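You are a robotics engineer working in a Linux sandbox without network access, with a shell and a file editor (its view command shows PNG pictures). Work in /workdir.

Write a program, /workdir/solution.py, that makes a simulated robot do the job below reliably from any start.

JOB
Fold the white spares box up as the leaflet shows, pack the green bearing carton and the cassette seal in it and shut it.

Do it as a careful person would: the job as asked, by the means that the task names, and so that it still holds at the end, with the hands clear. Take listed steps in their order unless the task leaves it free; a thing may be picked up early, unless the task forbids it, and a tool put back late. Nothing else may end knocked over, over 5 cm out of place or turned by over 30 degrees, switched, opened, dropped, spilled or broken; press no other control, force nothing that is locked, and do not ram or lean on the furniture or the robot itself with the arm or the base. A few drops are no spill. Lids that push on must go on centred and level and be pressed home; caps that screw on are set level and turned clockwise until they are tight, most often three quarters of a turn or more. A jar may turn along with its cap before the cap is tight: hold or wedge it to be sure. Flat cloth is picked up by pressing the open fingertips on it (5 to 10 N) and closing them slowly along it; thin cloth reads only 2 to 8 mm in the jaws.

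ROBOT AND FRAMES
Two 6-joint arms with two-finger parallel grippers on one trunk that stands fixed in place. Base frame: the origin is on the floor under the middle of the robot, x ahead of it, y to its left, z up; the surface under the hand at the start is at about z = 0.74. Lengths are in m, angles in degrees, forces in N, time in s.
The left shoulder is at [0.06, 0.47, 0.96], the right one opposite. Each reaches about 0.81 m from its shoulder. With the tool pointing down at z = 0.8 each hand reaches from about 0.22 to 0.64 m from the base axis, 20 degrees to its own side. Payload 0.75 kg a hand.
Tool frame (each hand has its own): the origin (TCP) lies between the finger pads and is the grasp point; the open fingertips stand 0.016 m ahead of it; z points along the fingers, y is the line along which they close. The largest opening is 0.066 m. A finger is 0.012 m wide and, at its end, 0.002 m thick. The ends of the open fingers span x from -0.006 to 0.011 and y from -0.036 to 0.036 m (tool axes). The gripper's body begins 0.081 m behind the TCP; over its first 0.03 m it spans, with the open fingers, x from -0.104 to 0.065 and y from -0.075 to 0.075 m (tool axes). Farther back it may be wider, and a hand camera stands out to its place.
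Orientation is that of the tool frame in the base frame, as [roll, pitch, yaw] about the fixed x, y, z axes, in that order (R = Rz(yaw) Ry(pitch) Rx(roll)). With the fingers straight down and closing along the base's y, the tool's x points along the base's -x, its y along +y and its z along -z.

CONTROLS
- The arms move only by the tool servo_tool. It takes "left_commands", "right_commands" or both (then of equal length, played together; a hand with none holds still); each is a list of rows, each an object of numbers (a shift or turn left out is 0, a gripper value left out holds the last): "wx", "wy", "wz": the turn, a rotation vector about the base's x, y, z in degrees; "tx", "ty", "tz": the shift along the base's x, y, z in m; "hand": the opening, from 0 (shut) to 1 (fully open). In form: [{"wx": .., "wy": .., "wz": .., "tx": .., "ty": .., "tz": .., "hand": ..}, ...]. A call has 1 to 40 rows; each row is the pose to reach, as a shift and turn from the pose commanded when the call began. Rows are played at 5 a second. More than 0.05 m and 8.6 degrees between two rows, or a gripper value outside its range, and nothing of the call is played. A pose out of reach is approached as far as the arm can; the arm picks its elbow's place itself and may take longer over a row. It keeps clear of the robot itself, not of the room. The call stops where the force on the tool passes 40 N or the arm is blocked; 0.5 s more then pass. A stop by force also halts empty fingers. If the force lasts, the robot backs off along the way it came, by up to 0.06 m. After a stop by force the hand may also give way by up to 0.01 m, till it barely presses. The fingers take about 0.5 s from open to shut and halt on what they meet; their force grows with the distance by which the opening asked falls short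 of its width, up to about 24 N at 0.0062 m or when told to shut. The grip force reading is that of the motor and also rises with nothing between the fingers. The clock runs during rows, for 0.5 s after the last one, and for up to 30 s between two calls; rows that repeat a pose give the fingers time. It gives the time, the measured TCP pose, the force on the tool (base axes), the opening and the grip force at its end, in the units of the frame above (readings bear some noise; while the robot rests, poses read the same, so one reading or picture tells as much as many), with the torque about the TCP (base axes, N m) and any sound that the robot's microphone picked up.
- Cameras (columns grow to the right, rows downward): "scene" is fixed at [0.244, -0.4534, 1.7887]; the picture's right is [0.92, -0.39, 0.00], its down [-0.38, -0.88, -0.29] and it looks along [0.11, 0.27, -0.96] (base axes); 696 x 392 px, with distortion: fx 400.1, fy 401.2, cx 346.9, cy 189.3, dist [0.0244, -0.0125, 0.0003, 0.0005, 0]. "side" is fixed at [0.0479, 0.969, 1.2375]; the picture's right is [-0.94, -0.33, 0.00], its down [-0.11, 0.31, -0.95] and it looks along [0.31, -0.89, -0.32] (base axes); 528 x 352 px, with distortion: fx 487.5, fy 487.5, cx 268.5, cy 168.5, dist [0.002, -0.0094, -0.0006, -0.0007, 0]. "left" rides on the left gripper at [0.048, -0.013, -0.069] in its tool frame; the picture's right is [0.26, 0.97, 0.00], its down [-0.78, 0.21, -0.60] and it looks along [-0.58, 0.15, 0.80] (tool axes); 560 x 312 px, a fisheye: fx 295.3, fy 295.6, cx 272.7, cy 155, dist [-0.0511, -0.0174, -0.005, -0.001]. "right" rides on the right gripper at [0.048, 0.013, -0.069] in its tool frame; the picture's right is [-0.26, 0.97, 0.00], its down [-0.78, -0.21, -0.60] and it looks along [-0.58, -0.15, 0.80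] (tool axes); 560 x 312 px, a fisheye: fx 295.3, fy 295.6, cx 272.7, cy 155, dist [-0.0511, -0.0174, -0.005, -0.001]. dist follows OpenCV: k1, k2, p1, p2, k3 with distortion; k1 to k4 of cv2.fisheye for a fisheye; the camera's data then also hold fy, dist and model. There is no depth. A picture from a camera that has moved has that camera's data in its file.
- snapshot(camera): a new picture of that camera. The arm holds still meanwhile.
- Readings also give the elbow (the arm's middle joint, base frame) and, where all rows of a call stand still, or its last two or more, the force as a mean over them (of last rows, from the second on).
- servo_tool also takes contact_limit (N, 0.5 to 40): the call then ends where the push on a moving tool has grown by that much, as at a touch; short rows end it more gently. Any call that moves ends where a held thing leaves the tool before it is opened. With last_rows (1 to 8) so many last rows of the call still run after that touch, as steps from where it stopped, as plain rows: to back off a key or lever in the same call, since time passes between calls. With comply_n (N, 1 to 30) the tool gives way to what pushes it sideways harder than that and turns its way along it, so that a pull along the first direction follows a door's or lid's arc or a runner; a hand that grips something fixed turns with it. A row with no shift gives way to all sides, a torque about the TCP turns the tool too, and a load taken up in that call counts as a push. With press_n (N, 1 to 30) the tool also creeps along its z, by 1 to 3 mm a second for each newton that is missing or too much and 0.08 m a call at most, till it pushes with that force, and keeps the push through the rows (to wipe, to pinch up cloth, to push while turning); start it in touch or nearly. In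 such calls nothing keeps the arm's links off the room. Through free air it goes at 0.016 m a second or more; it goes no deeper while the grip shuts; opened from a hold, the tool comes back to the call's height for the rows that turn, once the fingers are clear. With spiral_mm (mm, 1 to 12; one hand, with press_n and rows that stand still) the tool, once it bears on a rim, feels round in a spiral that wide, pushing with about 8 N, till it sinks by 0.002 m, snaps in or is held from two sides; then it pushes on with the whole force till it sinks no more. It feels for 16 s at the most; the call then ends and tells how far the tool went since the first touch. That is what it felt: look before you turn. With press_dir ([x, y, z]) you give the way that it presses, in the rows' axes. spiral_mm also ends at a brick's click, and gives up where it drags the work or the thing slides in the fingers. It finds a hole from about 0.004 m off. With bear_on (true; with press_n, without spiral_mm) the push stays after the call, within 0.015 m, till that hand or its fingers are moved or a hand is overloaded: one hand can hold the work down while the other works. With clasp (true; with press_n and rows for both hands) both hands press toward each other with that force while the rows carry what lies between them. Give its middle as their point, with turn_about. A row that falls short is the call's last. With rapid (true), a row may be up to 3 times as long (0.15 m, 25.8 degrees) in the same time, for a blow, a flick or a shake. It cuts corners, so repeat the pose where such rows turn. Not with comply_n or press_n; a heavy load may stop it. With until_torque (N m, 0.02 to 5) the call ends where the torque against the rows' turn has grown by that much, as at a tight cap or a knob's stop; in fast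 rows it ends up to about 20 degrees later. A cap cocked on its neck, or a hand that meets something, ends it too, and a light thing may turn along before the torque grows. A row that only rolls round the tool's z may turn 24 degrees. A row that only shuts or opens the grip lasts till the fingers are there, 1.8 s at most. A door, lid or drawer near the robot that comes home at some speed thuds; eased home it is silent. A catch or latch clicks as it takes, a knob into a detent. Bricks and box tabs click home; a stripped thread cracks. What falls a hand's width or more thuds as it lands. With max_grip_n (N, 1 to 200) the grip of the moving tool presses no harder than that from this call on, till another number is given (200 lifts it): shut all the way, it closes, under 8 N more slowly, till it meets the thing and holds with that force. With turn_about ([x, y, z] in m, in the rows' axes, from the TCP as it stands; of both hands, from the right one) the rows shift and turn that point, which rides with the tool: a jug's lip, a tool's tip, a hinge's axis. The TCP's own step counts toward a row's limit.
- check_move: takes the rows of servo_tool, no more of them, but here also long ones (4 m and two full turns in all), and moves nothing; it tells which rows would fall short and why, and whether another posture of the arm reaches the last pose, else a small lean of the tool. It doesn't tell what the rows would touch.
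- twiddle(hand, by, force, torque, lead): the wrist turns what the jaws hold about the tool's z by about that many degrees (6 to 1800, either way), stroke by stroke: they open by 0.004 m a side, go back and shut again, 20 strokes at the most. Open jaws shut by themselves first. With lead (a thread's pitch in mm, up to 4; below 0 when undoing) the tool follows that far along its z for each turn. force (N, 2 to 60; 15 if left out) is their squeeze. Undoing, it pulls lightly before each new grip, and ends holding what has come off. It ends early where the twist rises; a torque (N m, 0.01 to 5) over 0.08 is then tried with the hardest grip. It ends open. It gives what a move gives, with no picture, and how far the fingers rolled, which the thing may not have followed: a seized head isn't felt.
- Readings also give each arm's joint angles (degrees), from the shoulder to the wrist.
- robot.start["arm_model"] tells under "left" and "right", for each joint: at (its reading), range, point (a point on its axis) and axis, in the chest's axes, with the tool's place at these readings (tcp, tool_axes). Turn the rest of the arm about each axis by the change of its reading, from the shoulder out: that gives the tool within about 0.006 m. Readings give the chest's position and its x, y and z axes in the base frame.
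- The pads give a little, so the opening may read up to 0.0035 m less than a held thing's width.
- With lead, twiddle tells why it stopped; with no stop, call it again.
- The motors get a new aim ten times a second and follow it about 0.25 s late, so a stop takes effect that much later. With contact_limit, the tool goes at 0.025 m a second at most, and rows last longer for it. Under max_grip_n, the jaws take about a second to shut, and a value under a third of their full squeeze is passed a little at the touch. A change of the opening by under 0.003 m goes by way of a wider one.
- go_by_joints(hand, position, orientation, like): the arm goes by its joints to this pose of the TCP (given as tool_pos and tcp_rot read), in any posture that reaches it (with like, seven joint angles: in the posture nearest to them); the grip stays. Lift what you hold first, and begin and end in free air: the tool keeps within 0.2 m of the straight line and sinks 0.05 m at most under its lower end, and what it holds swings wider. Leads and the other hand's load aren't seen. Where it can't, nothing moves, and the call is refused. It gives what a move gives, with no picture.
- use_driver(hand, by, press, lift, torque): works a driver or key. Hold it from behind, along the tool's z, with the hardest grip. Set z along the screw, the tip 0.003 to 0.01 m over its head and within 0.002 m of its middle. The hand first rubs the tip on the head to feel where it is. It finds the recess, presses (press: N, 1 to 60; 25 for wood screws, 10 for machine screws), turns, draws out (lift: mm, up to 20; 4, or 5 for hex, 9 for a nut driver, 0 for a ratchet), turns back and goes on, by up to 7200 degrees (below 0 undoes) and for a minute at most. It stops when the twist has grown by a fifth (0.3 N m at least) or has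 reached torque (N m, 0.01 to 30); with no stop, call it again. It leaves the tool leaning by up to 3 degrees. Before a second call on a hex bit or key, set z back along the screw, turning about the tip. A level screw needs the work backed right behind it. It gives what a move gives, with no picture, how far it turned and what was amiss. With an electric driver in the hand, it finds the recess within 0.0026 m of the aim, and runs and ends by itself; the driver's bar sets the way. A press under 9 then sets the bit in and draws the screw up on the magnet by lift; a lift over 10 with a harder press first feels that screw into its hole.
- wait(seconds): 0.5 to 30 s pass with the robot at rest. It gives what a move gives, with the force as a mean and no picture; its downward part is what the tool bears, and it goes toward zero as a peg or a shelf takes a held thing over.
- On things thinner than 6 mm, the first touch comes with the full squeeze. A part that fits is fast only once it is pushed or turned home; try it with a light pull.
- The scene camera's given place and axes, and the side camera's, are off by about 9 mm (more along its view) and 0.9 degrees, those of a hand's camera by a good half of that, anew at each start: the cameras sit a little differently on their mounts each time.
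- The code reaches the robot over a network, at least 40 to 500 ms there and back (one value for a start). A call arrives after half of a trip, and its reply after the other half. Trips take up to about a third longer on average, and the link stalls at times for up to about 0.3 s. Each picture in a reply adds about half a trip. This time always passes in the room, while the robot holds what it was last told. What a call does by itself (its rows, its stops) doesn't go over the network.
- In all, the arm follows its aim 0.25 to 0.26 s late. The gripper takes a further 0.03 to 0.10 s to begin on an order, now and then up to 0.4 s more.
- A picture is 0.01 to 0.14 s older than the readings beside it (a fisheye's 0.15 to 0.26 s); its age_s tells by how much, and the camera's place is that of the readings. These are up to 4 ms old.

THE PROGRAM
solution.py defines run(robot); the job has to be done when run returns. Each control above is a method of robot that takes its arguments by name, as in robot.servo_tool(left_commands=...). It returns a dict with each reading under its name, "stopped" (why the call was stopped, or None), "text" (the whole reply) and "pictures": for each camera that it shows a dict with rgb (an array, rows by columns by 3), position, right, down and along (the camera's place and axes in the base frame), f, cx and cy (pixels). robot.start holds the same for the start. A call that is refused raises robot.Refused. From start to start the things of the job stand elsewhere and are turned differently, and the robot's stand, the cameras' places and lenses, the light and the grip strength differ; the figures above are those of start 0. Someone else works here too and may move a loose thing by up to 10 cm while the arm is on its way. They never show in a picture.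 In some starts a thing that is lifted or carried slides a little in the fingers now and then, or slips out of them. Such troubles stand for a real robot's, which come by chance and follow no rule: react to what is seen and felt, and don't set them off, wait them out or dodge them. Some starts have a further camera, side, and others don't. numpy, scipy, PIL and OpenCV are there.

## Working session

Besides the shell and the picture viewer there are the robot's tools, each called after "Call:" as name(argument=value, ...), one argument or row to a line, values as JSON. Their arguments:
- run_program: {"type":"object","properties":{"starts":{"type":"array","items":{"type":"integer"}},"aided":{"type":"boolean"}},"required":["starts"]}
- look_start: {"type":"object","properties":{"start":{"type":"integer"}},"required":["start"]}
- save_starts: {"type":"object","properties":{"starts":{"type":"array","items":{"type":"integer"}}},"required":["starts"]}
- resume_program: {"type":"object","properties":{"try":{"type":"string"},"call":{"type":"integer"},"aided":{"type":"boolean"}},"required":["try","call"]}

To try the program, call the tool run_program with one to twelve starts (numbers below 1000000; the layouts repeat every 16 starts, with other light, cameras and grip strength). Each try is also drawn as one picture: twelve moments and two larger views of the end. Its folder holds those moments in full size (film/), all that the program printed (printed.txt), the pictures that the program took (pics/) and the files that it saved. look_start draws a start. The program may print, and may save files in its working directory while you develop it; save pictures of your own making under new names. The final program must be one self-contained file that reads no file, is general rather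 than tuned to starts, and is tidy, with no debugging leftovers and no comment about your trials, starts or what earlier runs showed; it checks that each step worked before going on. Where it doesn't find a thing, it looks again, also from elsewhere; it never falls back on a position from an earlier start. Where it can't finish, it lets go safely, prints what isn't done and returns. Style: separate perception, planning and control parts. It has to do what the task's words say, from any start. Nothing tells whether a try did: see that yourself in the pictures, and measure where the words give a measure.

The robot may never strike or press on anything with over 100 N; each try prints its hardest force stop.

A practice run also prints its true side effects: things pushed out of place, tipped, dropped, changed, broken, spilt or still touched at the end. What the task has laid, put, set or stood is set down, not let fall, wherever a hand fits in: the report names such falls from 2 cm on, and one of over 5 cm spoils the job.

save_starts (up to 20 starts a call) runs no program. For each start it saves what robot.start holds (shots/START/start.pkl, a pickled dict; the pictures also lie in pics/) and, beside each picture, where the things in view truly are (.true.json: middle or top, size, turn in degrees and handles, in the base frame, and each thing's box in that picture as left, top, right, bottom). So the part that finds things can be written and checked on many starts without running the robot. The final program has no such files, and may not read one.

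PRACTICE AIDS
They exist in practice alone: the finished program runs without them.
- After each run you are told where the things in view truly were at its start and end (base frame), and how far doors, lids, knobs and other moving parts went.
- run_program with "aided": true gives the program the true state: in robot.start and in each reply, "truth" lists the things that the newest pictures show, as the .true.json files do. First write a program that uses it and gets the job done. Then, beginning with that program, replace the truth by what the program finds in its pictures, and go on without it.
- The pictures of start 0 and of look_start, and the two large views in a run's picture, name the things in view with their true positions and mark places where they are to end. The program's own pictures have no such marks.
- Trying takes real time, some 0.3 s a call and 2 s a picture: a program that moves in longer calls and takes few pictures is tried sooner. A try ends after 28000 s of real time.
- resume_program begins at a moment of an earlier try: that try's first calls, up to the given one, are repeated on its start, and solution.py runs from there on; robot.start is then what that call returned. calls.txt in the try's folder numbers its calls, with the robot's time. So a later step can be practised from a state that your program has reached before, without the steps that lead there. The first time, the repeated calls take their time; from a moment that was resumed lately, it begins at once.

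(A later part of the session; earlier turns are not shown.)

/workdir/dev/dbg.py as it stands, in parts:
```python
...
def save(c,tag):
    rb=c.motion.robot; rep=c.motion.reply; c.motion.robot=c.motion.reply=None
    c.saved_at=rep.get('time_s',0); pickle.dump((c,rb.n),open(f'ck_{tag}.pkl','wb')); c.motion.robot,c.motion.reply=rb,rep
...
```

Call:
run_program(
  starts=[112,113,114,115,116,117,118,119,124,125,126,127],
)

```text
start 112: the program ran to its end; ended at 1679 s after 628 calls; force stops 0; side effects: none; picture: runs/068_start112/film.png
truly, at the start (base frame, m): white spares box middle [0.514, -0.236, 0.741], turned 172.0 degrees; green bearing carton middle [0.369, 0.177, 0.754], turned -149.0 degrees; white spares box inside top [0.514, -0.237, 0.743], turned 172.0 degrees; cassette seal middle [0.414, 0.093, 0.752], turned 28.0 degrees; blue order tray middle [0.392, 0.135, 0.746], turned -152.0 degrees; white spares box right side middle [0.393, -0.219, 0.741], turned to 0.0 degrees (shut 90.0, open 0.0); white spares box right front ear middle [0.411, -0.093, 0.741], turned to -0.0 degrees (shut 90.0, open 0.0); white spares box right back ear middle [0.376, -0.344, 0.741], turned to 0.0 degrees (shut 90.0, open 0.0); white spares box front wall middle [0.531, -0.11, 0.741], turned to -0.0 degrees (shut 90.0, open 0.0); white spares box wall top middle [0.535, -0.082, 0.741], turned to -0.0 degrees (shut 90.0, open 0.0); white spares box inner wall middle [0.539, -0.054, 0.741], turned to 0.0 degrees (shut 90.0, open 0.0); teal t-shirt middle [0.423, 0.452, 0.794], its own corners (two of the hem, then the upper outer ends) [[0.483, 0.459, 0.746], [0.472, 0.485, 0.745], [0.504, 0.453, 0.758], [0.461, 0.548, 0.783]], the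 middle of its top edge [0.403, 0.502, 0.848], 10% lying open; white spares box back wall middle [0.496, -0.361, 0.741], turned to -0.0 degrees (shut 90.0, open 0.0); white spares box right lid wing middle [0.369, -0.47, 0.741], turned to 0.0 degrees (shut 90.0, open 0.0); grey laundry tote middle [0.53, 0.44, 0.782], turned 180.0 degrees; white spares box left side middle [0.634, -0.253, 0.741], turned to 0.0 degrees (shut 90.0, open 0.0)
truly, at the end (base frame, m): white spares box middle [0.346, -0.131, 0.741], turned -159.0 degrees; green bearing carton middle [0.37, -0.142, 0.753], turned 126.0 degrees; white spares box inside top [0.346, -0.133, 0.743], turned -159.0 degrees; cassette seal middle [0.306, -0.092, 0.751], turned 6.0 degrees; teal t-shirt middle [0.423, 0.452, 0.794], its own corners (two of the hem, then the upper outer ends) [[0.483, 0.459, 0.746], [0.472, 0.485, 0.745], [0.504, 0.453, 0.758], [0.461, 0.548, 0.783]], the middle of its top edge [0.403, 0.502, 0.848], 10% lying open; grey laundry tote middle [0.53, 0.44, 0.782], turned 180.0 degrees; white spares box right back ear middle [0.317, -0.248, 0.767], turned to 89.4 degrees (shut 90.0, open 0.0); white spares box back wall middle [0.383, -0.227, 0.767], turned to 87.7 degrees (shut 90.0, open 0.0); red t-shirt middle [0.64, 0.431, 0.796], its own corners (two of the hem, then the upper outer ends) [[0.701, 0.368, 0.745], [0.694, 0.415, 0.746], [0.643, 0.55, 0.745], [0.736, 0.431, 0.745]], the middle of its top edge [0.634, 0.498, 0.817], 12% lying open
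truly, parts that move: white spares box right side turns from 90 (shut) to 0 (open) degrees: 0 at the start, -0.1 to 144.8 on the way, 89.6 at the end; white spares box right front ear turns from 90 (shut) to 0 (open) degrees: -0 at the start, -20 to 127.5 on the way, 89.6 at the end; white spares box right back ear turns from 90 (shut) to 0 (open) degrees: 0 at the start, -20.4 to 142 on the way, 89.4 at the end; white spares box front wall turns from 90 (shut) to 0 (open) degrees: -0 at the start, -2.1 to 91.2 on the way, 89.5 at the end; white spares box wall top turns from 90 (shut) to 0 (open) degrees: -0 at the start, -0.1 to 85.7 on the way, 83.7 at the end; white spares box inner wall turns from 90 (shut) to 0 (open) degrees: 0 at the start, 0 to 122 on the way, 95.4 at the end; white spares box back wall turns from 90 (shut) to 0 (open) degrees: -0 at the start, -1.6 to 90.7 on the way, 87.7 at the end; white spares box right lid wing turns from 90 (shut) to 0 (open) degrees: 0 at the start, 0 to 147.4 on the way, 87.9 at the end
The box is folded, packed and shut.

start 113: the program ran to its end; ended at 1571 s after 534 calls; force stops 0; side effects: none; picture: runs/068_start113/film.png
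truly, at the start (base frame, m): white spares box middle [0.394, -0.088, 0.741], turned 171.0 degrees; green bearing carton middle [0.385, 0.269, 0.754], turned -137.0 degrees; white spares box inside top [0.394, -0.09, 0.743], turned 171.0 degrees; cassette seal middle [0.446, 0.195, 0.752], turned 40.0 degrees; blue order tray middle [0.415, 0.232, 0.746], turned -140.0 degrees; white spares box inner wall middle [0.422, 0.093, 0.741], turned to 0.0 degrees (shut 90.0, open 0.0); white spares box wall top middle [0.418, 0.065, 0.741], turned to -0.0 degrees (shut 90.0, open 0.0); white spares box right front ear middle [0.294, 0.057, 0.741], turned to -0.0 degrees (shut 90.0, open 0.0); white spares box front wall middle [0.414, 0.037, 0.741], turned to -0.0 degrees (shut 90.0, open 0.0); white spares box right side middle [0.274, -0.069, 0.741], turned to 0.0 degrees (shut 90.0, open 0.0); white spares box right back ear middle [0.254, -0.194, 0.741], turned to 0.0 degrees (shut 90.0, open 0.0); white spares box back wall middle [0.374, -0.213, 0.741], turned to -0.0 degrees (shut 90.0, open 0.0); white spares box left front ear middle [0.534, 0.019, 0.741], turned to -0.0 degrees (shut 90.0, open 0.0); teal t-shirt middle [0.423, 0.552, 0.794], its own corners (two of the hem, then the upper outer ends) [[0.483, 0.559, 0.746], [0.472, 0.585, 0.745], [0.504, 0.553, 0.758], [0.461, 0.648, 0.783]], the middle of its top edge [0.403, 0.602, 0.848], 10% lying open; white spares box right lid wing middle [0.245, -0.319, 0.741], turned to 0.0 degrees (shut 90.0, open 0.0); white spares box lid middle [0.356, -0.333, 0.741], turned to 0.0 degrees (shut 90.0, open 0.0)
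truly, at the end (base frame, m): white spares box middle [0.341, -0.115, 0.741], turned -160.0 degrees; green bearing carton middle [0.366, -0.128, 0.753], turned 125.0 degrees; white spares box inside top [0.342, -0.117, 0.743], turned -160.0 degrees; cassette seal middle [0.304, -0.078, 0.751], turned 6.0 degrees; teal t-shirt middle [0.423, 0.552, 0.794], its own corners (two of the hem, then the upper outer ends) [[0.483, 0.559, 0.746], [0.472, 0.585, 0.745], [0.504, 0.553, 0.758], [0.461, 0.648, 0.783]], the middle of its top edge [0.403, 0.602, 0.848], 10% lying open; grey laundry tote middle [0.53, 0.54, 0.782], turned 180.0 degrees; white spares box right back ear middle [0.311, -0.231, 0.767], turned to 89.4 degrees (shut 90.0, open 0.0); white spares box back wall middle [0.377, -0.211, 0.767], turned to 87.6 degrees (shut 90.0, open 0.0); red t-shirt middle [0.64, 0.531, 0.796], its own corners (two of the hem, then the upper outer ends) [[0.701, 0.468, 0.745], [0.694, 0.515, 0.746], [0.643, 0.65, 0.745], [0.736, 0.531, 0.745]], the middle of its top edge [0.634, 0.598, 0.817], 12% lying open; blue order tray middle [0.417, 0.23, 0.746], turned -141.0 degrees
truly, parts that move: white spares box inner wall turns from 90 (shut) to 0 (open) degrees: 0 at the start, 0 to 118.7 on the way, 92.4 at the end; white spares box wall top turns from 90 (shut) to 0 (open) degrees: -0 at the start, -0.2 to 87.4 on the way, 86.8 at the end; white spares box right front ear turns from 90 (shut) to 0 (open) degrees: -0 at the start, -14.4 to 128.3 on the way, 89.6 at the end; white spares box front wall turns from 90 (shut) to 0 (open) degrees: -0 at the start, -2 to 92.3 on the way, 89.4 at the end; white spares box right side turns from 90 (shut) to 0 (open) degrees: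 0 at the start, 0 to 142.9 on the way, 89.6 at the end; white spares box right back ear turns from 90 (shut) to 0 (open) degrees: 0 at the start, -14.7 to 141 on the way, 89.4 at the end; white spares box back wall turns from 90 (shut) to 0 (open) degrees: -0 at the start, -1.5 to 90.5 on the way, 87.6 at the end; white spares box left front ear turns from 90 (shut) to 0 (open) degrees: -0 at the start, -17.2 to 129.6 on the way, 89.6 at the end
The box is folded, packed and shut.

start 114: the program ran to its end; ended at 1539 s after 534 calls; force stops 1, the hardest at 40 N; side effects: none; picture: runs/068_start114/film.png
truly, at the start (base frame, m): white spares box middle [0.404, -0.057, 0.741], turned -151.0 degrees; green bearing carton middle [0.591, 0.234, 0.754], turned 68.0 degrees; white spares box inside top [0.404, -0.058, 0.743], turned -151.0 degrees; cassette seal middle [0.503, 0.275, 0.752], turned -115.0 degrees; blue order tray middle [0.547, 0.255, 0.746], turned 65.0 degrees; white spares box left front ear middle [0.448, 0.113, 0.741], turned to -0.0 degrees (shut 90.0, open 0.0); white spares box inner wall middle [0.315, 0.103, 0.741], turned to 0.0 degrees (shut 90.0, open 0.0); white spares box right side middle [0.297, -0.116, 0.741], turned to 0.0 degrees (shut 90.0, open 0.0); white spares box right front ear middle [0.236, -0.004, 0.741], turned to -0.0 degrees (shut 90.0, open 0.0); white spares box wall top middle [0.328, 0.079, 0.741], turned to -0.0 degrees (shut 90.0, open 0.0); white spares box front wall middle [0.342, 0.054, 0.741], turned to -0.0 degrees (shut 90.0, open 0.0); teal t-shirt middle [0.423, 0.552, 0.794], its own corners (two of the hem, then the upper outer ends) [[0.483, 0.559, 0.746], [0.472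, 0.585, 0.745], [0.504, 0.553, 0.758], [0.461, 0.648, 0.783]], the middle of its top edge [0.403, 0.602, 0.848], 10% lying open; white spares box right back ear middle [0.358, -0.226, 0.741], turned to 0.0 degrees (shut 90.0, open 0.0); white spares box back wall middle [0.465, -0.168, 0.741], turned to -0.0 degrees (shut 90.0, open 0.0); grey laundry tote middle [0.53, 0.54, 0.782], turned 180.0 degrees; white spares box left side middle [0.51, 0.002, 0.741], turned to 0.0 degrees (shut 90.0, open 0.0)
truly, at the end (base frame, m): white spares box middle [0.339, -0.127, 0.741], turned -160.0 degrees; green bearing carton middle [0.364, -0.128, 0.753], turned 19.0 degrees; white spares box inside top [0.34, -0.129, 0.743], turned -160.0 degrees; cassette seal middle [0.303, -0.085, 0.751], turned -161.0 degrees; teal t-shirt middle [0.423, 0.552, 0.794], its own corners (two of the hem, then the upper outer ends) [[0.483, 0.559, 0.746], [0.472, 0.585, 0.745], [0.504, 0.553, 0.758], [0.461, 0.648, 0.783]], the middle of its top edge [0.403, 0.602, 0.848], 10% lying open; grey laundry tote middle [0.53, 0.54, 0.782], turned 180.0 degrees; white spares box right back ear middle [0.307, -0.243, 0.767], turned to 89.5 degrees (shut 90.0, open 0.0); white spares box back wall middle [0.373, -0.224, 0.767], turned to 87.6 degrees (shut 90.0, open 0.0); red t-shirt middle [0.64, 0.531, 0.796], its own corners (two of the hem, then the upper outer ends) [[0.701, 0.468, 0.745], [0.694, 0.515, 0.746], [0.643, 0.65, 0.745], [0.736, 0.531, 0.745]], the middle of its top edge [0.634, 0.598, 0.817], 12% lying open
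truly, parts that move: white spares box left front ear turns from 90 (shut) to 0 (open) degrees: -0 at the start, -18.1 to 127 on the way, 89.6 at the end; white spares box inner wall turns from 90 (shut) to 0 (open) degrees: 0 at the start, 0 to 112.6 on the way, 92.1 at the end; white spares box right side turns from 90 (shut) to 0 (open) degrees: 0 at the start, 0 to 144.1 on the way, 89.6 at the end; white spares box right front ear turns from 90 (shut) to 0 (open) degrees: -0 at the start, -18.1 to 127.3 on the way, 89.6 at the end; white spares box wall top turns from 90 (shut) to 0 (open) degrees: -0 at the start, -0.2 to 87.8 on the way, 87.1 at the end; white spares box front wall turns from 90 (shut) to 0 (open) degrees: -0 at the start, -2.1 to 91 on the way, 89.4 at the end; white spares box right back ear turns from 90 (shut) to 0 (open) degrees: 0 at the start, -18.4 to 141.1 on the way, 89.5 at the end; white spares box back wall turns from 90 (shut) to 0 (open) degrees: -0 at the start, -1.3 to 90.5 on the way, 87.6 at the end
setback: stopped in row 3 (left hand): the force on the tool passed its limit at 40 N (the readings are from after the stop); the commanded pose is now the measured one
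The box is folded, packed and shut.

start 115: the program ran to its end; ended at 1700 s after 586 calls; force stops 1, the hardest at 40 N; side effects: none; picture: runs/068_start115/film.png
truly, at the start (base frame, m): white spares box middle [0.424, -0.259, 0.741], turned 155.0 degrees; green bearing carton middle [0.393, 0.124, 0.754], turned -103.0 degrees; white spares box inside top [0.424, -0.261, 0.743], turned 155.0 degrees; cassette seal middle [0.486, 0.098, 0.752], turned 74.0 degrees; white spares box left side middle [0.534, -0.312, 0.741], turned to 0.0 degrees (shut 90.0, open 0.0); white spares box back wall middle [0.37, -0.374, 0.741], turned to -0.0 degrees (shut 90.0, open 0.0); white spares box left back ear middle [0.48, -0.426, 0.741], turned to 0.0 degrees (shut 90.0, open 0.0); blue order tray middle [0.439, 0.111, 0.746], turned -106.0 degrees; white spares box right side middle [0.315, -0.207, 0.741], turned to 0.0 degrees (shut 90.0, open 0.0); white spares box front wall middle [0.479, -0.145, 0.741], turned to -0.0 degrees (shut 90.0, open 0.0); white spares box right front ear middle [0.37, -0.092, 0.741], turned to -0.0 degrees (shut 90.0, open 0.0); white spares box left front ear middle [0.589, -0.196, 0.741], turned to -0.0 degrees (shut 90.0, open 0.0); white spares box right back ear middle [0.261, -0.321, 0.741], turned to 0.0 degrees (shut 90.0, open 0.0); white spares box lid middle [0.318, -0.484, 0.741], turned to -0.0 degrees (shut 90.0, open 0.0); white spares box wall top middle [0.491, -0.119, 0.741], turned to -0.0 degrees (shut 90.0, open 0.0); white spares box left lid wing middle [0.417, -0.535, 0.741], turned to 0.0 degrees (shut 90.0, open 0.0)
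truly, at the end (base frame, m): white spares box middle [0.351, -0.127, 0.741], turned -163.0 degrees; green bearing carton middle [0.378, -0.142, 0.753], turned -149.0 degrees; white spares box inside top [0.352, -0.129, 0.743], turned -163.0 degrees; cassette seal middle [0.318, -0.084, 0.751], turned 43.0 degrees; teal t-shirt middle [0.423, 0.452, 0.794], its own corners (two of the hem, then the upper outer ends) [[0.483, 0.459, 0.746], [0.472, 0.485, 0.745], [0.504, 0.453, 0.758], [0.461, 0.548, 0.783]], the middle of its top edge [0.403, 0.502, 0.848], 10% lying open; grey laundry tote middle [0.53, 0.44, 0.782], turned 180.0 degrees; white spares box right back ear middle [0.315, -0.242, 0.767], turned to 89.5 degrees (shut 90.0, open 0.0); white spares box back wall middle [0.382, -0.225, 0.767], turned to 87.6 degrees (shut 90.0, open 0.0); red t-shirt middle [0.64, 0.431, 0.796], its own corners (two of the hem, then the upper outer ends) [[0.701, 0.368, 0.745], [0.694, 0.415, 0.746], [0.643, 0.55, 0.745], [0.736, 0.431, 0.745]], the middle of its top edge [0.634, 0.498, 0.817], 12% lying open
truly, parts that move: white spares box left side turns from 90 (shut) to 0 (open) degrees: 0 at the start, 0 to 143 on the way, 89.6 at the end; white spares box back wall turns from 90 (shut) to 0 (open) degrees: -0 at the start, -2.3 to 90.5 on the way, 87.6 at the end; white spares box left back ear turns from 90 (shut) to 0 (open) degrees: 0 at the start, -15 to 141 on the way, 89.5 at the end; white spares box right side turns from 90 (shut) to 0 (open) degrees: 0 at the start, 0 to 141.1 on the way, 89.6 at the end; white spares box front wall turns from 90 (shut) to 0 (open) degrees: -0 at the start, -1.4 to 92.9 on the way, 89.4 at the end; white spares box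 right front ear turns from 90 (shut) to 0 (open) degrees: -0 at the start, -10.6 to 123.6 on the way, 89.6 at the end; white spares box left front ear turns from 90 (shut) to 0 (open) degrees: -0 at the start, -14.7 to 128.8 on the way, 89.6 at the end; white spares box right back ear turns from 90 (shut) to 0 (open) degrees: 0 at the start, -10.8 to 137.6 on the way, 89.5 at the end
setback: stopped in row 12 (left hand): the force on the tool passed its limit at 40 N (the readings are from after the stop); the commanded pose is now the measured one
The box is folded, packed and shut.

start 116: the program ran to its end; ended at 1496 s after 517 calls; force stops 0; side effects: none; picture: runs/068_start116/film.png
truly, at the start (base frame, m): white spares box middle [0.414, -0.09, 0.741], turned 140.0 degrees; green bearing carton middle [0.505, 0.299, 0.754], turned 95.0 degrees; white spares box inside top [0.413, -0.092, 0.743], turned 140.0 degrees; cassette seal middle [0.409, 0.296, 0.752], turned -88.0 degrees; white spares box back wall middle [0.333, -0.188, 0.741], turned to -0.0 degrees (shut 90.0, open 0.0); white spares box left side middle [0.508, -0.168, 0.741], turned to -0.0 degrees (shut 90.0, open 0.0); white spares box right side middle [0.321, -0.012, 0.741], turned to 0.0 degrees (shut 90.0, open 0.0); white spares box left back ear middle [0.426, -0.265, 0.741], turned to 0.0 degrees (shut 90.0, open 0.0); white spares box right back ear middle [0.24, -0.109, 0.741], turned to 0.0 degrees (shut 90.0, open 0.0); white spares box front wall middle [0.495, 0.007, 0.741], turned to -0.0 degrees (shut 90.0, open 0.0); white spares box wall top middle [0.514, 0.029, 0.741], turned to -0.0 degrees (shut 90.0, open 0.0); white spares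 box left front ear middle [0.589, -0.071, 0.741], turned to -0.0 degrees (shut 90.0, open 0.0); white spares box right front ear middle [0.403, 0.085, 0.741], turned to 0.0 degrees (shut 90.0, open 0.0); white spares box lid middle [0.255, -0.281, 0.741], turned to -0.0 degrees (shut 90.0, open 0.0); white spares box inner wall middle [0.532, 0.05, 0.741], turned to -0.0 degrees (shut 90.0, open 0.0); white spares box left lid wing middle [0.339, -0.355, 0.741], turned to 0.0 degrees (shut 90.0, open 0.0)
truly, at the end (base frame, m): white spares box middle [0.341, -0.119, 0.741], turned -159.0 degrees; green bearing carton middle [0.363, -0.132, 0.753], turned 36.0 degrees; white spares box inside top [0.341, -0.121, 0.743], turned -159.0 degrees; cassette seal middle [0.303, -0.08, 0.751], turned -144.0 degrees; teal t-shirt middle [0.423, 0.552, 0.794], its own corners (two of the hem, then the upper outer ends) [[0.483, 0.559, 0.746], [0.472, 0.585, 0.745], [0.504, 0.553, 0.758], [0.461, 0.648, 0.783]], the middle of its top edge [0.403, 0.602, 0.848], 10% lying open; grey laundry tote middle [0.53, 0.54, 0.782], turned 180.0 degrees; white spares box right back ear middle [0.312, -0.236, 0.767], turned to 89.4 degrees (shut 90.0, open 0.0); white spares box back wall middle [0.378, -0.215, 0.767], turned to 87.6 degrees (shut 90.0, open 0.0); blue order tray middle [0.456, 0.296, 0.746], turned 93.0 degrees; red t-shirt middle [0.64, 0.531, 0.796], its own corners (two of the hem, then the upper outer ends) [[0.701, 0.468, 0.745], [0.694, 0.515, 0.746], [0.643, 0.65, 0.745], [0.736, 0.531, 0.745]], the middle of its top edge [0.634, 0.598, 0.817], 12% lying open; orange cloth middle [0.611, -0.698, 0.758], its own corners [[0.595, -0.716, 0.741], [0.55, -0.639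, 0.741], [0.63, -0.608, 0.741], [0.65, -0.773, 0.741]], 26% lying open
truly, parts that move: white spares box back wall turns from 90 (shut) to 0 (open) degrees: -0 at the start, -1.8 to 90.5 on the way, 87.6 at the end; white spares box left side turns from 90 (shut) to 0 (open) degrees: -0 at the start, -0 to 142.2 on the way, 89.6 at the end; white spares box right side turns from 90 (shut) to 0 (open) degrees: 0 at the start, 0 to 144.1 on the way, 89.6 at the end; white spares box left back ear turns from 90 (shut) to 0 (open) degrees: 0 at the start, -13.3 to 141.2 on the way, 89.4 at the end; white spares box right back ear turns from 90 (shut) to 0 (open) degrees: 0 at the start, -18.5 to 141.2 on the way, 89.4 at the end; white spares box front wall turns from 90 (shut) to 0 (open) degrees: -0 at the start, -1.3 to 91.6 on the way, 89.4 at the end; white spares box wall top turns from 90 (shut) to 0 (open) degrees: -0 at the start, -0.2 to 85.7 on the way, 84.8 at the end; white spares box left front ear turns from 90 (shut) to 0 (open) degrees: -0 at the start, -13.1 to 127.9 on the way, 89.6 at the end
The box is folded, packed and shut.

start 117: the program ran to its end; ended at 1573 s after 548 calls; force stops 0; side effects: none; picture: runs/068_start117/film.png
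truly, at the start (base frame, m): white spares box middle [0.387, -0.089, 0.741], turned 167.0 degrees; green bearing carton middle [0.499, 0.257, 0.754], turned 74.0 degrees; white spares box inside top [0.387, -0.091, 0.743], turned 167.0 degrees; cassette seal middle [0.408, 0.287, 0.752], turned -109.0 degrees; blue order tray middle [0.453, 0.272, 0.746], turned 71.0 degrees; white spares box right side middle [0.269, -0.063, 0.741], turned to -0.0 degrees (shut 90.0, open 0.0); white spares box back wall middle [0.36, -0.213, 0.741], turned to -0.0 degrees (shut 90.0, open 0.0); white spares box right back ear middle [0.241, -0.186, 0.741], turned to 0.0 degrees (shut 90.0, open 0.0); white spares box front wall middle [0.415, 0.034, 0.741], turned to -0.0 degrees (shut 90.0, open 0.0); white spares box inner wall middle [0.428, 0.089, 0.741], turned to 0.0 degrees (shut 90.0, open 0.0); white spares box left side middle [0.506, -0.116, 0.741], turned to 0.0 degrees (shut 90.0, open 0.0); white spares box right front ear middle [0.297, 0.062, 0.741], turned to -0.0 degrees (shut 90.0, open 0.0); white spares box wall top middle [0.422, 0.062, 0.741], turned to -0.0 degrees (shut 90.0, open 0.0); white spares box left back ear middle [0.478, -0.239, 0.741], turned to 0.0 degrees (shut 90.0, open 0.0); white spares box left front ear middle [0.534, 0.008, 0.741], turned to -0.0 degrees (shut 90.0, open 0.0); white spares box lid middle [0.333, -0.332, 0.741], turned to -0.0 degrees (shut 90.0, open 0.0)
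truly, at the end (base frame, m): white spares box middle [0.343, -0.129, 0.741], turned -159.0 degrees; green bearing carton middle [0.368, -0.139, 0.753], turned 126.0 degrees; white spares box inside top [0.344, -0.131, 0.743], turned -159.0 degrees; teal t-shirt middle [0.423, 0.552, 0.794], its own corners (two of the hem, then the upper outer ends) [[0.483, 0.559, 0.746], [0.472, 0.585, 0.745], [0.504, 0.553, 0.758], [0.461, 0.648, 0.783]], the middle of its top edge [0.403, 0.602, 0.848], 10% lying open; grey laundry tote middle [0.53, 0.54, 0.782], turned 180.0 degrees; white spares box right back ear middle [0.315, -0.246, 0.767], turned to 89.6 degrees (shut 90.0, open 0.0); white spares box back wall middle [0.38, -0.225, 0.767], turned to 87.6 degrees (shut 90.0, open 0.0); red t-shirt middle [0.64, 0.531, 0.796], its own corners (two of the hem, then the upper outer ends) [[0.701, 0.468, 0.745], [0.694, 0.515, 0.746], [0.643, 0.65, 0.745], [0.736, 0.531, 0.745]], the middle of its top edge [0.634, 0.598, 0.817], 12% lying open; blue order tray middle [0.449, 0.269, 0.746], turned 72.0 degrees; orange cloth middle [0.611, -0.698, 0.758], its own corners [[0.595, -0.716, 0.741], [0.55, -0.639, 0.741], [0.63, -0.608, 0.741], [0.65, -0.773, 0.741]], 26% lying open
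truly, parts that move: white spares box right side turns from 90 (shut) to 0 (open) degrees: -0 at the start, -0 to 143.6 on the way, 89.6 at the end; white spares box back wall turns from 90 (shut) to 0 (open) degrees: -0 at the start, -1.1 to 90.5 on the way, 87.6 at the end; white spares box right back ear turns from 90 (shut) to 0 (open) degrees: 0 at the start, -17.2 to 141.5 on the way, 89.6 at the end; white spares box front wall turns from 90 (shut) to 0 (open) degrees: -0 at the start, -2.1 to 91.9 on the way, 89.4 at the end; white spares box inner wall turns from 90 (shut) to 0 (open) degrees: 0 at the start, 0 to 114.3 on the way, 93.5 at the end; white spares box left side turns from 90 (shut) to 0 (open) degrees: 0 at the start, 0 to 140.3 on the way, 89.6 at the end; white spares box right front ear turns from 90 (shut) to 0 (open) degrees: -0 at the start, -16.9 to 126.7 on the way, 89.6 at the end; white spares box wall top turns from 90 (shut) to 0 (open) degrees: -0 at the start, -0.2 to 86.5 on the way, 85.7 at the end
The box is folded, packed and shut.

start 118: the program ran to its end; ended at 1640 s after 594 calls; force stops 0; side effects: none; picture: runs/068_start118/film.png
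truly, at the start (base frame, m): white spares box middle [0.446, -0.064, 0.741], turned 169.0 degrees; green bearing carton middle [0.445, 0.346, 0.754], turned 87.0 degrees; white spares box inside top [0.446, -0.066, 0.743], turned 169.0 degrees; cassette seal middle [0.35, 0.356, 0.752], turned -96.0 degrees; blue order tray middle [0.397, 0.351, 0.746], turned 84.0 degrees; orange cloth middle [0.611, -0.598, 0.758], its own corners [[0.595, -0.616, 0.741], [0.55, -0.539, 0.741], [0.63, -0.508, 0.741], [0.65, -0.673, 0.741]], 26% lying open; white spares box lid flap middle [0.379, -0.424, 0.741], turned to 0.0 degrees (shut 90.0, open 0.0); white spares box right front ear middle [0.35, 0.083, 0.741], turned to -0.0 degrees (shut 90.0, open 0.0); white spares box inner wall middle [0.479, 0.115, 0.741], turned to 0.0 degrees (shut 90.0, open 0.0); white spares box wall top middle [0.474, 0.088, 0.741], turned to -0.0 degrees (shut 90.0, open 0.0); white spares box front wall middle [0.469, 0.06, 0.741], turned to -0.0 degrees (shut 90.0, open 0.0); checked cloth middle [0.724, -0.587, 0.762], its own corners [[0.777, -0.625, 0.742], [0.758, -0.517, 0.748], [0.703, -0.46, 0.755], [0.702, -0.668, 0.741]], 29% lying open; white spares box lid middle [0.4, -0.309, 0.741], turned to 0.0 degrees (shut 90.0, open 0.0); white spares box left lid wing middle [0.51, -0.332, 0.741], turned to 0.0 degrees (shut 90.0, open 0.0); white spares box right side middle [0.326, -0.042, 0.741], turned to 0.0 degrees (shut 90.0, open 0.0); teal t-shirt middle [0.423, 0.652, 0.794], its own corners (two of the hem, then the upper outer ends) [[0.483, 0.659, 0.746], [0.472, 0.685, 0.745], [0.504, 0.653, 0.758], [0.461, 0.748, 0.783]], the middle of its top edge [0.403, 0.702, 0.848], 10%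 lying open
truly, at the end (base frame, m): white spares box middle [0.332, -0.124, 0.741], turned -161.0 degrees; green bearing carton middle [0.357, -0.139, 0.753], turned 33.0 degrees; white spares box inside top [0.333, -0.126, 0.743], turned -161.0 degrees; cassette seal middle [0.297, -0.084, 0.751], turned 169.0 degrees; teal t-shirt middle [0.423, 0.652, 0.794], its own corners (two of the hem, then the upper outer ends) [[0.483, 0.659, 0.746], [0.472, 0.685, 0.745], [0.504, 0.653, 0.758], [0.461, 0.748, 0.783]], the middle of its top edge [0.403, 0.702, 0.848], 10% lying open; blue order tray middle [0.396, 0.352, 0.746], turned 84.0 degrees; grey laundry tote middle [0.53, 0.64, 0.782], turned 180.0 degrees; white spares box right back ear middle [0.299, -0.24, 0.767], turned to 89.4 degrees (shut 90.0, open 0.0); white spares box back wall middle [0.366, -0.221, 0.767], turned to 87.6 degrees (shut 90.0, open 0.0); orange cloth middle [0.611, -0.598, 0.758], its own corners [[0.595, -0.616, 0.741], [0.55, -0.539, 0.741], [0.63, -0.508, 0.741], [0.65, -0.673, 0.741]], 26% lying open; red t-shirt middle [0.64, 0.631, 0.796], its own corners (two of the hem, then the upper outer ends) [[0.701, 0.568, 0.745], [0.694, 0.615, 0.746], [0.643, 0.75, 0.745], [0.736, 0.631, 0.745]], the middle of its top edge [0.634, 0.698, 0.817], 12% lying open
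truly, parts that move: white spares box lid flap turns from 90 (shut) to 0 (open) degrees: 0 at the start, -18.3 to 102.5 on the way, 85.4 at the end; white spares box right front ear turns from 90 (shut) to 0 (open) degrees: -0 at the start, -21.9 to 128.4 on the way, 89.6 at the end; white spares box inner wall turns from 90 (shut) to 0 (open) degrees: 0 at the start, 0 to 121.1 on the way, 93.5 at the end; white spares box wall top turns from 90 (shut) to 0 (open) degrees: -0 at the start, -0.2 to 86.5 on the way, 85.7 at the end; white spares box front wall turns from 90 (shut) to 0 (open) degrees: -0 at the start, -2.3 to 91.1 on the way, 89.4 at the end; white spares box lid turns from 90 (shut) to 0 (open) degrees: 0 at the start, -0.9 to 94.4 on the way, 94.4 at the end; white spares box left lid wing turns from 90 (shut) to 0 (open) degrees: 0 at the start, 0 to 153 on the way, 90.7 at the end; white spares box right side turns from 90 (shut) to 0 (open) degrees: 0 at the start, 0 to 145.5 on the way, 89.6 at the end
The box is folded, packed and shut.

start 119: the program ran to its end; ended at 1804 s after 581 calls; force stops 0; side effects: none; picture: runs/068_start119/film.png
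truly, at the start (base frame, m): white spares box middle [0.389, -0.094, 0.741], turned 180.0 degrees; green bearing carton middle [0.58, 0.174, 0.754], turned 51.0 degrees; white spares box inside top [0.389, -0.096, 0.743], turned 180.0 degrees; cassette seal middle [0.509, 0.239, 0.752], turned -132.0 degrees; blue order tray middle [0.545, 0.206, 0.746], turned 48.0 degrees; white spares box inner wall middle [0.391, 0.089, 0.741], turned to 0.0 degrees (shut 90.0, open 0.0); white spares box wall top middle [0.39, 0.061, 0.741], turned to -0.0 degrees (shut 90.0, open 0.0); white spares box front wall middle [0.39, 0.033, 0.741], turned to -0.0 degrees (shut 90.0, open 0.0); white spares box left front ear middle [0.512, 0.033, 0.741], turned to -0.0 degrees (shut 90.0, open 0.0); white spares box right side middle [0.268, -0.093, 0.741], turned to 0.0 degrees (shut 90.0, open 0.0); white spares box back wall middle [0.388, -0.221, 0.741], turned to -0.0 degrees (shut 90.0, open 0.0); white spares box right back ear middle [0.267, -0.219, 0.741], turned to 0.0 degrees (shut 90.0, open 0.0); white spares box right front ear middle [0.269, 0.035, 0.741], turned to -0.0 degrees (shut 90.0, open 0.0); white spares box left side middle [0.511, -0.095, 0.741], turned to 0.0 degrees (shut 90.0, open 0.0); white spares box left back ear middle [0.51, -0.221, 0.741], turned to 0.0 degrees (shut 90.0, open 0.0); teal t-shirt middle [0.422, 0.553, 0.794], its own corners (two of the hem, then the upper outer ends) [[0.482, 0.559, 0.746], [0.471, 0.585, 0.745], [0.503, 0.553, 0.758], [0.461, 0.648, 0.783]], the middle of its top edge [0.403, 0.602, 0.848], 10% lying open
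truly, at the end (base frame, m): white spares box middle [0.348, -0.133, 0.741], turned -160.0 degrees; green bearing carton middle [0.372, -0.15, 0.753], turned 19.0 degrees; white spares box inside top [0.348, -0.134, 0.743], turned -160.0 degrees; cassette seal middle [0.313, -0.095, 0.751], turned -175.0 degrees; teal t-shirt middle [0.422, 0.553, 0.794], its own corners (two of the hem, then the upper outer ends) [[0.482, 0.559, 0.746], [0.471, 0.585, 0.745], [0.503, 0.553, 0.758], [0.461, 0.648, 0.783]], the middle of its top edge [0.403, 0.602, 0.848], 10% lying open; grey laundry tote middle [0.53, 0.54, 0.782], turned -180.0 degrees; white spares box right back ear middle [0.318, -0.249, 0.767], turned to 89.4 degrees (shut 90.0, open 0.0); white spares box back wall middle [0.383, -0.229, 0.767], turned to 87.6 degrees (shut 90.0, open 0.0); red t-shirt middle [0.64, 0.531, 0.796], its own corners (two of the hem, then the upper outer ends) [[0.701, 0.468, 0.745], [0.694, 0.516, 0.746], [0.643, 0.65, 0.745], [0.735, 0.531, 0.745]], the middle of its top edge [0.634, 0.599, 0.817], 12% lying open; white spares box right lid wing middle [0.262, -0.169, 0.768], turned to 87.9 degrees (shut 90.0, open 0.0); orange cloth middle [0.611, -0.698, 0.758], its own corners [[0.596, -0.715, 0.741], [0.55, -0.639, 0.741], [0.631, -0.608, 0.741], [0.65, -0.773, 0.741]], 26% lying open; white spares box right side middle [0.257, -0.167, 0.767], turned to 89.6 degrees (shut 90.0, open 0.0)
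truly, parts that move: white spares box inner wall turns from 90 (shut) to 0 (open) degrees: 0 at the start, 0 to 117.8 on the way, 92.2 at the end; white spares box wall top turns from 90 (shut) to 0 (open) degrees: -0 at the start, -0.2 to 88.1 on the way, 87.3 at the end; white spares box front wall turns from 90 (shut) to 0 (open) degrees: -0 at the start, -1.6 to 92.2 on the way, 89.5 at the end; white spares box left front ear turns from 90 (shut) to 0 (open) degrees: -0 at the start, -17.8 to 127.8 on the way, 89.6 at the end; white spares box right side turns from 90 (shut) to 0 (open) degrees: 0 at the start, 0 to 143 on the way, 89.6 at the end; white spares box back wall turns from 90 (shut) to 0 (open) degrees: -0 at the start, -1.4 to 90.5 on the way, 87.6 at the end; white spares box right back ear turns from 90 (shut) to 0 (open) degrees: 0 at the start, -14.9 to 141.2 on the way, 89.4 at the end; white spares box right front ear turns from 90 (shut) to 0 (open) degrees: -0 at the start, -14.6 to 127.4 on the way, 89.6 at the end
The box is folded, packed and shut.

start 124: the program ran to its end; ended at 1764 s after 615 calls; force stops 0; side effects: none; picture: runs/068_start124/film.png
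truly, at the start (base frame, m): white spares box middle [0.446, -0.098, 0.741], turned -178.0 degrees; green bearing carton middle [0.545, 0.205, 0.754], turned 103.0 degrees; white spares box inside top [0.446, -0.1, 0.743], turned -178.0 degrees; cassette seal middle [0.45, 0.188, 0.752], turned -80.0 degrees; white spares box right side middle [0.325, -0.102, 0.741], turned to 0.0 degrees (shut 90.0, open 0.0); white spares box right back ear middle [0.329, -0.228, 0.741], turned to 0.0 degrees (shut 90.0, open 0.0); white spares box right front ear middle [0.321, 0.025, 0.741], turned to -0.0 degrees (shut 90.0, open 0.0); white spares box inner wall middle [0.441, 0.085, 0.741], turned to 0.0 degrees (shut 90.0, open 0.0); white spares box wall top middle [0.442, 0.057, 0.741], turned to -0.0 degrees (shut 90.0, open 0.0); white spares box back wall middle [0.45, -0.225, 0.741], turned to -0.0 degrees (shut 90.0, open 0.0); white spares box front wall middle [0.442, 0.028, 0.741], turned to -0.0 degrees (shut 90.0, open 0.0); blue order tray middle [0.497, 0.196, 0.746], turned 100.0 degrees; white spares box right lid wing middle [0.343, -0.353, 0.741], turned to 0.0 degrees (shut 90.0, open 0.0); white spares box lid middle [0.454, -0.346, 0.741], turned to 0.0 degrees (shut 90.0, open 0.0); white spares box left side middle [0.568, -0.094, 0.741], turned to 0.0 degrees (shut 90.0, open 0.0); white spares box left front ear middle [0.564, 0.033, 0.741], turned to -0.0 degrees (shut 90.0, open 0.0)
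truly, at the end (base frame, m): white spares box middle [0.349, -0.073, 0.741], turned -160.0 degrees; green bearing carton middle [0.373, -0.084, 0.753], turned 21.0 degrees; white spares box inside top [0.35, -0.075, 0.743], turned -160.0 degrees; cassette seal middle [0.313, -0.033, 0.751], turned -113.0 degrees; teal t-shirt middle [0.473, 0.502, 0.794], its own corners (two of the hem, then the upper outer ends) [[0.533, 0.509, 0.746], [0.522, 0.535, 0.745], [0.554, 0.503, 0.758], [0.511, 0.598, 0.783]], the middle of its top edge [0.453, 0.552, 0.848], 10% lying open; grey laundry tote middle [0.58, 0.49, 0.782], turned 180.0 degrees; white spares box right back ear middle [0.319, -0.189, 0.767], turned to 89.4 degrees (shut 90.0, open 0.0)
truly, parts that move: white spares box right side turns from 90 (shut) to 0 (open) degrees: 0 at the start, 0 to 141.9 on the way, 89.6 at the end; white spares box right back ear turns from 90 (shut) to 0 (open) degrees: 0 at the start, -12.7 to 141.4 on the way, 89.4 at the end; white spares box right front ear turns from 90 (shut) to 0 (open) degrees: -0 at the start, -12.4 to 127.7 on the way, 89.6 at the end; white spares box inner wall turns from 90 (shut) to 0 (open) degrees: 0 at the start, 0 to 120.6 on the way, 91.7 at the end; white spares box wall top turns from 90 (shut) to 0 (open) degrees: -0 at the start, -0.2 to 88.1 on the way, 87.5 at the end; white spares box back wall turns from 90 (shut) to 0 (open) degrees: -0 at the start, -1.7 to 90.5 on the way, 87.6 at the end; white spares box front wall turns from 90 (shut) to 0 (open) degrees: -0 at the start, -1.7 to 92.2 on the way, 89.4 at the end; white spares box right lid wing turns from 90 (shut) to 0 (open) degrees: 0 at the start, 0 to 146.4 on the way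, 87.9 at the end
setback: the lid does not come down
setback: the right hand finds no free path
setback: the right hand finds no posture with enough room
setback: the right hand finds no posture with enough room
setback: stopped in row 13 (right hand): the held thing left the tool; the commanded pose is now the measured one
setback: the right hand finds no posture with enough room
setback: the right hand finds no posture with enough room
setback: the right hand finds no posture with enough room
The box is folded, packed and shut.

start 125: the program ran to its end; ended at 1878 s after 654 calls; force stops 1, the hardest at 40 N; side effects: none; picture: runs/068_start125/film.png
truly, at the start (base frame, m): white spares box middle [0.493, -0.195, 0.741], turned -162.0 degrees; green bearing carton middle [0.456, 0.095, 0.754], turned -37.0 degrees; white spares box inside top [0.494, -0.197, 0.743], turned -162.0 degrees; cassette seal middle [0.518, 0.168, 0.752], turned 140.0 degrees; white spares box right side middle [0.377, -0.232, 0.741], turned to 0.0 degrees (shut 90.0, open 0.0); white spares box right front ear middle [0.338, -0.111, 0.741], turned to -0.0 degrees (shut 90.0, open 0.0); blue order tray middle [0.487, 0.131, 0.746], turned -40.0 degrees; white spares box inner wall middle [0.437, -0.021, 0.741], turned to 0.0 degrees (shut 90.0, open 0.0); white spares box right back ear middle [0.416, -0.352, 0.741], turned to 0.0 degrees (shut 90.0, open 0.0); white spares box front wall middle [0.454, -0.074, 0.741], turned to -0.0 degrees (shut 90.0, open 0.0); white spares box wall top middle [0.445, -0.047, 0.741], turned to -0.0 degrees (shut 90.0, open 0.0); white spares box back wall middle [0.532, -0.316, 0.741], turned to -0.0 degrees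 (shut 90.0, open 0.0); white spares box left side middle [0.609, -0.158, 0.741], turned to 0.0 degrees (shut 90.0, open 0.0); white spares box left front ear middle [0.57, -0.036, 0.741], turned to -0.0 degrees (shut 90.0, open 0.0); white spares box right lid wing middle [0.464, -0.469, 0.741], turned to 0.0 degrees (shut 90.0, open 0.0); white spares box left back ear middle [0.647, -0.278, 0.741], turned to 0.0 degrees (shut 90.0, open 0.0)
truly, at the end (base frame, m): white spares box middle [0.411, -0.095, 0.741], turned -160.0 degrees; green bearing carton middle [0.426, -0.104, 0.753], turned 36.0 degrees; white spares box inside top [0.411, -0.096, 0.743], turned -160.0 degrees; cassette seal middle [0.374, -0.056, 0.751], turned 99.0 degrees; teal t-shirt middle [0.522, 0.453, 0.794], its own corners (two of the hem, then the upper outer ends) [[0.583, 0.459, 0.746], [0.571, 0.485, 0.745], [0.603, 0.453, 0.758], [0.561, 0.548, 0.783]], the middle of its top edge [0.503, 0.502, 0.848], 10% lying open; white spares box right back ear middle [0.379, -0.21, 0.767], turned to 89.4 degrees (shut 90.0, open 0.0); grey laundry tote middle [0.63, 0.44, 0.782], turned -180.0 degrees
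truly, parts that move: white spares box right side turns from 90 (shut) to 0 (open) degrees: 0 at the start, 0 to 142.1 on the way, 89.6 at the end; white spares box right front ear turns from 90 (shut) to 0 (open) degrees: -0 at the start, -12.9 to 123.6 on the way, 89.6 at the end; white spares box inner wall turns from 90 (shut) to 0 (open) degrees: 0 at the start, 0 to 122.7 on the way, 96.3 at the end; white spares box right back ear turns from 90 (shut) to 0 (open) degrees: 0 at the start, -13.2 to 136.2 on the way, 89.4 at the end; white spares box front wall turns from 90 (shut) to 0 (open) degrees: -0 at the start, -1.8 to 92.9 on the way, 89.5 at the end; white spares box wall top turns from 90 (shut) to 0 (open) degrees: -0 at the start, -0.2 to 83.7 on the way, 82.8 at the end; white spares box back wall turns from 90 (shut) to 0 (open) degrees: -0 at the start, -2.3 to 90.5 on the way, 87.6 at the end; white spares box left side turns from 90 (shut) to 0 (open) degrees: 0 at the start, -0.5 to 143.2 on the way, 89.6 at the end
setback: stopped in row 5 (left hand): the force on the tool passed its limit at 40 N (the readings are from after the stop); the commanded pose is now the measured one
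The box is folded, packed and shut.

start 126: the program ran to its end; ended at 1726 s after 557 calls; force stops 0; side effects: none; picture: runs/068_start126/film.png
truly, at the start (base frame, m): white spares box middle [0.461, -0.232, 0.741], turned -169.0 degrees; green bearing carton middle [0.437, 0.081, 0.754], turned 61.0 degrees; white spares box inside top [0.461, -0.234, 0.743], turned -169.0 degrees; cassette seal middle [0.356, 0.131, 0.752], turned -122.0 degrees; white spares box right side middle [0.341, -0.255, 0.741], turned to 0.0 degrees (shut 90.0, open 0.0); white spares box right back ear middle [0.365, -0.379, 0.741], turned to 0.0 degrees (shut 90.0, open 0.0); blue order tray middle [0.396, 0.106, 0.746], turned 58.0 degrees; white spares box back wall middle [0.485, -0.357, 0.741], turned to -0.0 degrees (shut 90.0, open 0.0); white spares box inner wall middle [0.426, -0.052, 0.741], turned to 0.0 degrees (shut 90.0, open 0.0); white spares box right front ear middle [0.317, -0.13, 0.741], turned to -0.0 degrees (shut 90.0, open 0.0); white spares box wall top middle [0.432, -0.08, 0.741], turned to -0.0 degrees (shut 90.0, open 0.0); white spares box right lid wing middle [0.398, -0.5, 0.741], turned to 0.0 degrees (shut 90.0, open 0.0); white spares box front wall middle [0.437, -0.108, 0.741], turned to -0.0 degrees (shut 90.0, open 0.0); white spares box lid middle [0.507, -0.476, 0.741], turned to 0.0 degrees (shut 90.0, open 0.0); white spares box left side middle [0.58, -0.209, 0.741], turned to 0.0 degrees (shut 90.0, open 0.0); white spares box left back ear middle [0.604, -0.333, 0.741], turned to 0.0 degrees (shut 90.0, open 0.0)
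truly, at the end (base frame, m): white spares box middle [0.344, -0.115, 0.741], turned -159.0 degrees; green bearing carton middle [0.364, -0.125, 0.753], turned 126.0 degrees; white spares box inside top [0.345, -0.117, 0.743], turned -159.0 degrees; cassette seal middle [0.306, -0.077, 0.751], turned -142.0 degrees; teal t-shirt middle [0.423, 0.452, 0.794], its own corners (two of the hem, then the upper outer ends) [[0.483, 0.459, 0.746], [0.472, 0.485, 0.745], [0.504, 0.453, 0.758], [0.461, 0.548, 0.783]], the middle of its top edge [0.403, 0.502, 0.848], 10% lying open; grey laundry tote middle [0.53, 0.44, 0.782], turned 180.0 degrees; white spares box right back ear middle [0.316, -0.232, 0.767], turned to 89.4 degrees (shut 90.0, open 0.0); white spares box back wall middle [0.381, -0.211, 0.767], turned to 87.6 degrees (shut 90.0, open 0.0); red t-shirt middle [0.64, 0.431, 0.796], its own corners (two of the hem, then the upper outer ends) [[0.701, 0.368, 0.745], [0.694, 0.415, 0.746], [0.643, 0.55, 0.745], [0.736, 0.431, 0.745]], the middle of its top edge [0.634, 0.498, 0.817], 12% lying open
truly, parts that move: white spares box right side turns from 90 (shut) to 0 (open) degrees: 0 at the start, 0 to 143.1 on the way, 89.6 at the end; white spares box right back ear turns from 90 (shut) to 0 (open) degrees: 0 at the start, -15.2 to 141 on the way, 89.4 at the end; white spares box back wall turns from 90 (shut) to 0 (open) degrees: -0 at the start, -1.2 to 90.5 on the way, 87.6 at the end; white spares box inner wall turns from 90 (shut) to 0 (open) degrees: 0 at the start, 0 to 117.2 on the way, 94.9 at the end; white spares box right front ear turns from 90 (shut) to 0 (open) degrees: -0 at the start, -14.8 to 128.4 on the way, 89.6 at the end; white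 spares box wall top turns from 90 (shut) to 0 (open) degrees: -0 at the start, -0.2 to 84.9 on the way, 84.3 at the end; white spares box right lid wing turns from 90 (shut) to 0 (open) degrees: 0 at the start, 0 to 147.1 on the way, 87.9 at the end; white spares box front wall turns from 90 (shut) to 0 (open) degrees: -0 at the start, -1.2 to 92.3 on the way, 89.5 at the end
The box is folded, packed and shut.

start 127: the program ran to its end; ended at 1605 s after 560 calls; force stops 0; side effects: none; picture: runs/068_start127/film.png
truly, at the start (base frame, m): white spares box middle [0.452, -0.087, 0.741], turned 178.0 degrees; green bearing carton middle [0.61, 0.301, 0.754], turned 177.0 degrees; white spares box inside top [0.451, -0.089, 0.743], turned 178.0 degrees; cassette seal middle [0.601, 0.205, 0.752], turned -6.0 degrees; white spares box right side middle [0.33, -0.083, 0.741], turned to 0.0 degrees (shut 90.0, open 0.0); white spares box back wall middle [0.447, -0.214, 0.741], turned to -0.0 degrees (shut 90.0, open 0.0); white spares box right back ear middle [0.325, -0.209, 0.741], turned to 0.0 degrees (shut 90.0, open 0.0); white spares box left side middle [0.573, -0.092, 0.741], turned to 0.0 degrees (shut 90.0, open 0.0); white spares box front wall middle [0.456, 0.04, 0.741], turned to -0.0 degrees (shut 90.0, open 0.0); white spares box right front ear middle [0.335, 0.045, 0.741], turned to -0.0 degrees (shut 90.0, open 0.0); white spares box left back ear middle [0.568, -0.218, 0.741], turned to 0.0 degrees (shut 90.0, open 0.0); white spares box lid middle [0.442, -0.335, 0.741], turned to 0.0 degrees (shut 90.0, open 0.0); white spares box right lid wing middle [0.33, -0.334, 0.741], turned to 0.0 degrees (shut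 90.0, open 0.0); white spares box wall top middle [0.457, 0.068, 0.741], turned to -0.0 degrees (shut 90.0, open 0.0); white spares box inner wall middle [0.458, 0.096, 0.741], turned to 0.0 degrees (shut 90.0, open 0.0); white spares box left front ear middle [0.578, 0.036, 0.741], turned to -0.0 degrees (shut 90.0, open 0.0)
truly, at the end (base frame, m): white spares box middle [0.364, -0.119, 0.741], turned -161.0 degrees; green bearing carton middle [0.389, -0.137, 0.753], turned 109.0 degrees; white spares box inside top [0.365, -0.121, 0.743], turned -161.0 degrees; cassette seal middle [0.328, -0.079, 0.751], turned -54.0 degrees; teal t-shirt middle [0.473, 0.602, 0.794], its own corners (two of the hem, then the upper outer ends) [[0.533, 0.609, 0.746], [0.522, 0.635, 0.745], [0.554, 0.603, 0.758], [0.511, 0.698, 0.783]], the middle of its top edge [0.453, 0.652, 0.848], 10% lying open; grey laundry tote middle [0.58, 0.59, 0.782], turned 180.0 degrees; white spares box right back ear middle [0.331, -0.235, 0.767], turned to 89.6 degrees (shut 90.0, open 0.0); white spares box back wall middle [0.397, -0.217, 0.767], turned to 87.6 degrees (shut 90.0, open 0.0)
truly, parts that move: white spares box right side turns from 90 (shut) to 0 (open) degrees: 0 at the start, 0 to 143.7 on the way, 89.6 at the end; white spares box back wall turns from 90 (shut) to 0 (open) degrees: -0 at the start, -1.2 to 90.5 on the way, 87.6 at the end; white spares box right back ear turns from 90 (shut) to 0 (open) degrees: 0 at the start, -17.5 to 141.5 on the way, 89.6 at the end; white spares box left side turns from 90 (shut) to 0 (open) degrees: 0 at the start, -0.1 to 143.5 on the way, 89.6 at the end; white spares box front wall turns from 90 (shut) to 0 (open) degrees: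 -0 at the start, -1.4 to 91 on the way, 89.4 at the end; white spares box right front ear turns from 90 (shut) to 0 (open) degrees: -0 at the start, -17.1 to 127.1 on the way, 89.6 at the end; white spares box left back ear turns from 90 (shut) to 0 (open) degrees: 0 at the start, -16.7 to 141.5 on the way, 89.5 at the end; white spares box lid turns from 90 (shut) to 0 (open) degrees: 0 at the start, -0.4 to 94.4 on the way, 94.3 at the end
The box is folded, packed and shut.
```

```bash
cd /workdir; cmp solution.py tmp/final_068.py && echo same; python -c "
from PIL import Image, ImageDraw
import glob
ims=[]
for d in sorted(glob.glob('runs/068_start*')):
    f=sorted(glob.glob(d+'/film/*.png'))[-1]
    im=Image.open(f).convert('RGB')
    w,h=im.size
    im=im.resize((480,int(480*h/w)))
    ImageDraw.Draw(im).text((5,5),d[-3:],fill=(255,0,0))
    ims.append(im)
w,h=ims[0].size
M=Image.new('RGB',(w*4,h*3))
for i,im in enumerate(ims): M.paste(im,((i%4)*w,(i//4)*h))
M.save('tmp/m.png')
"
```

```text
same
```

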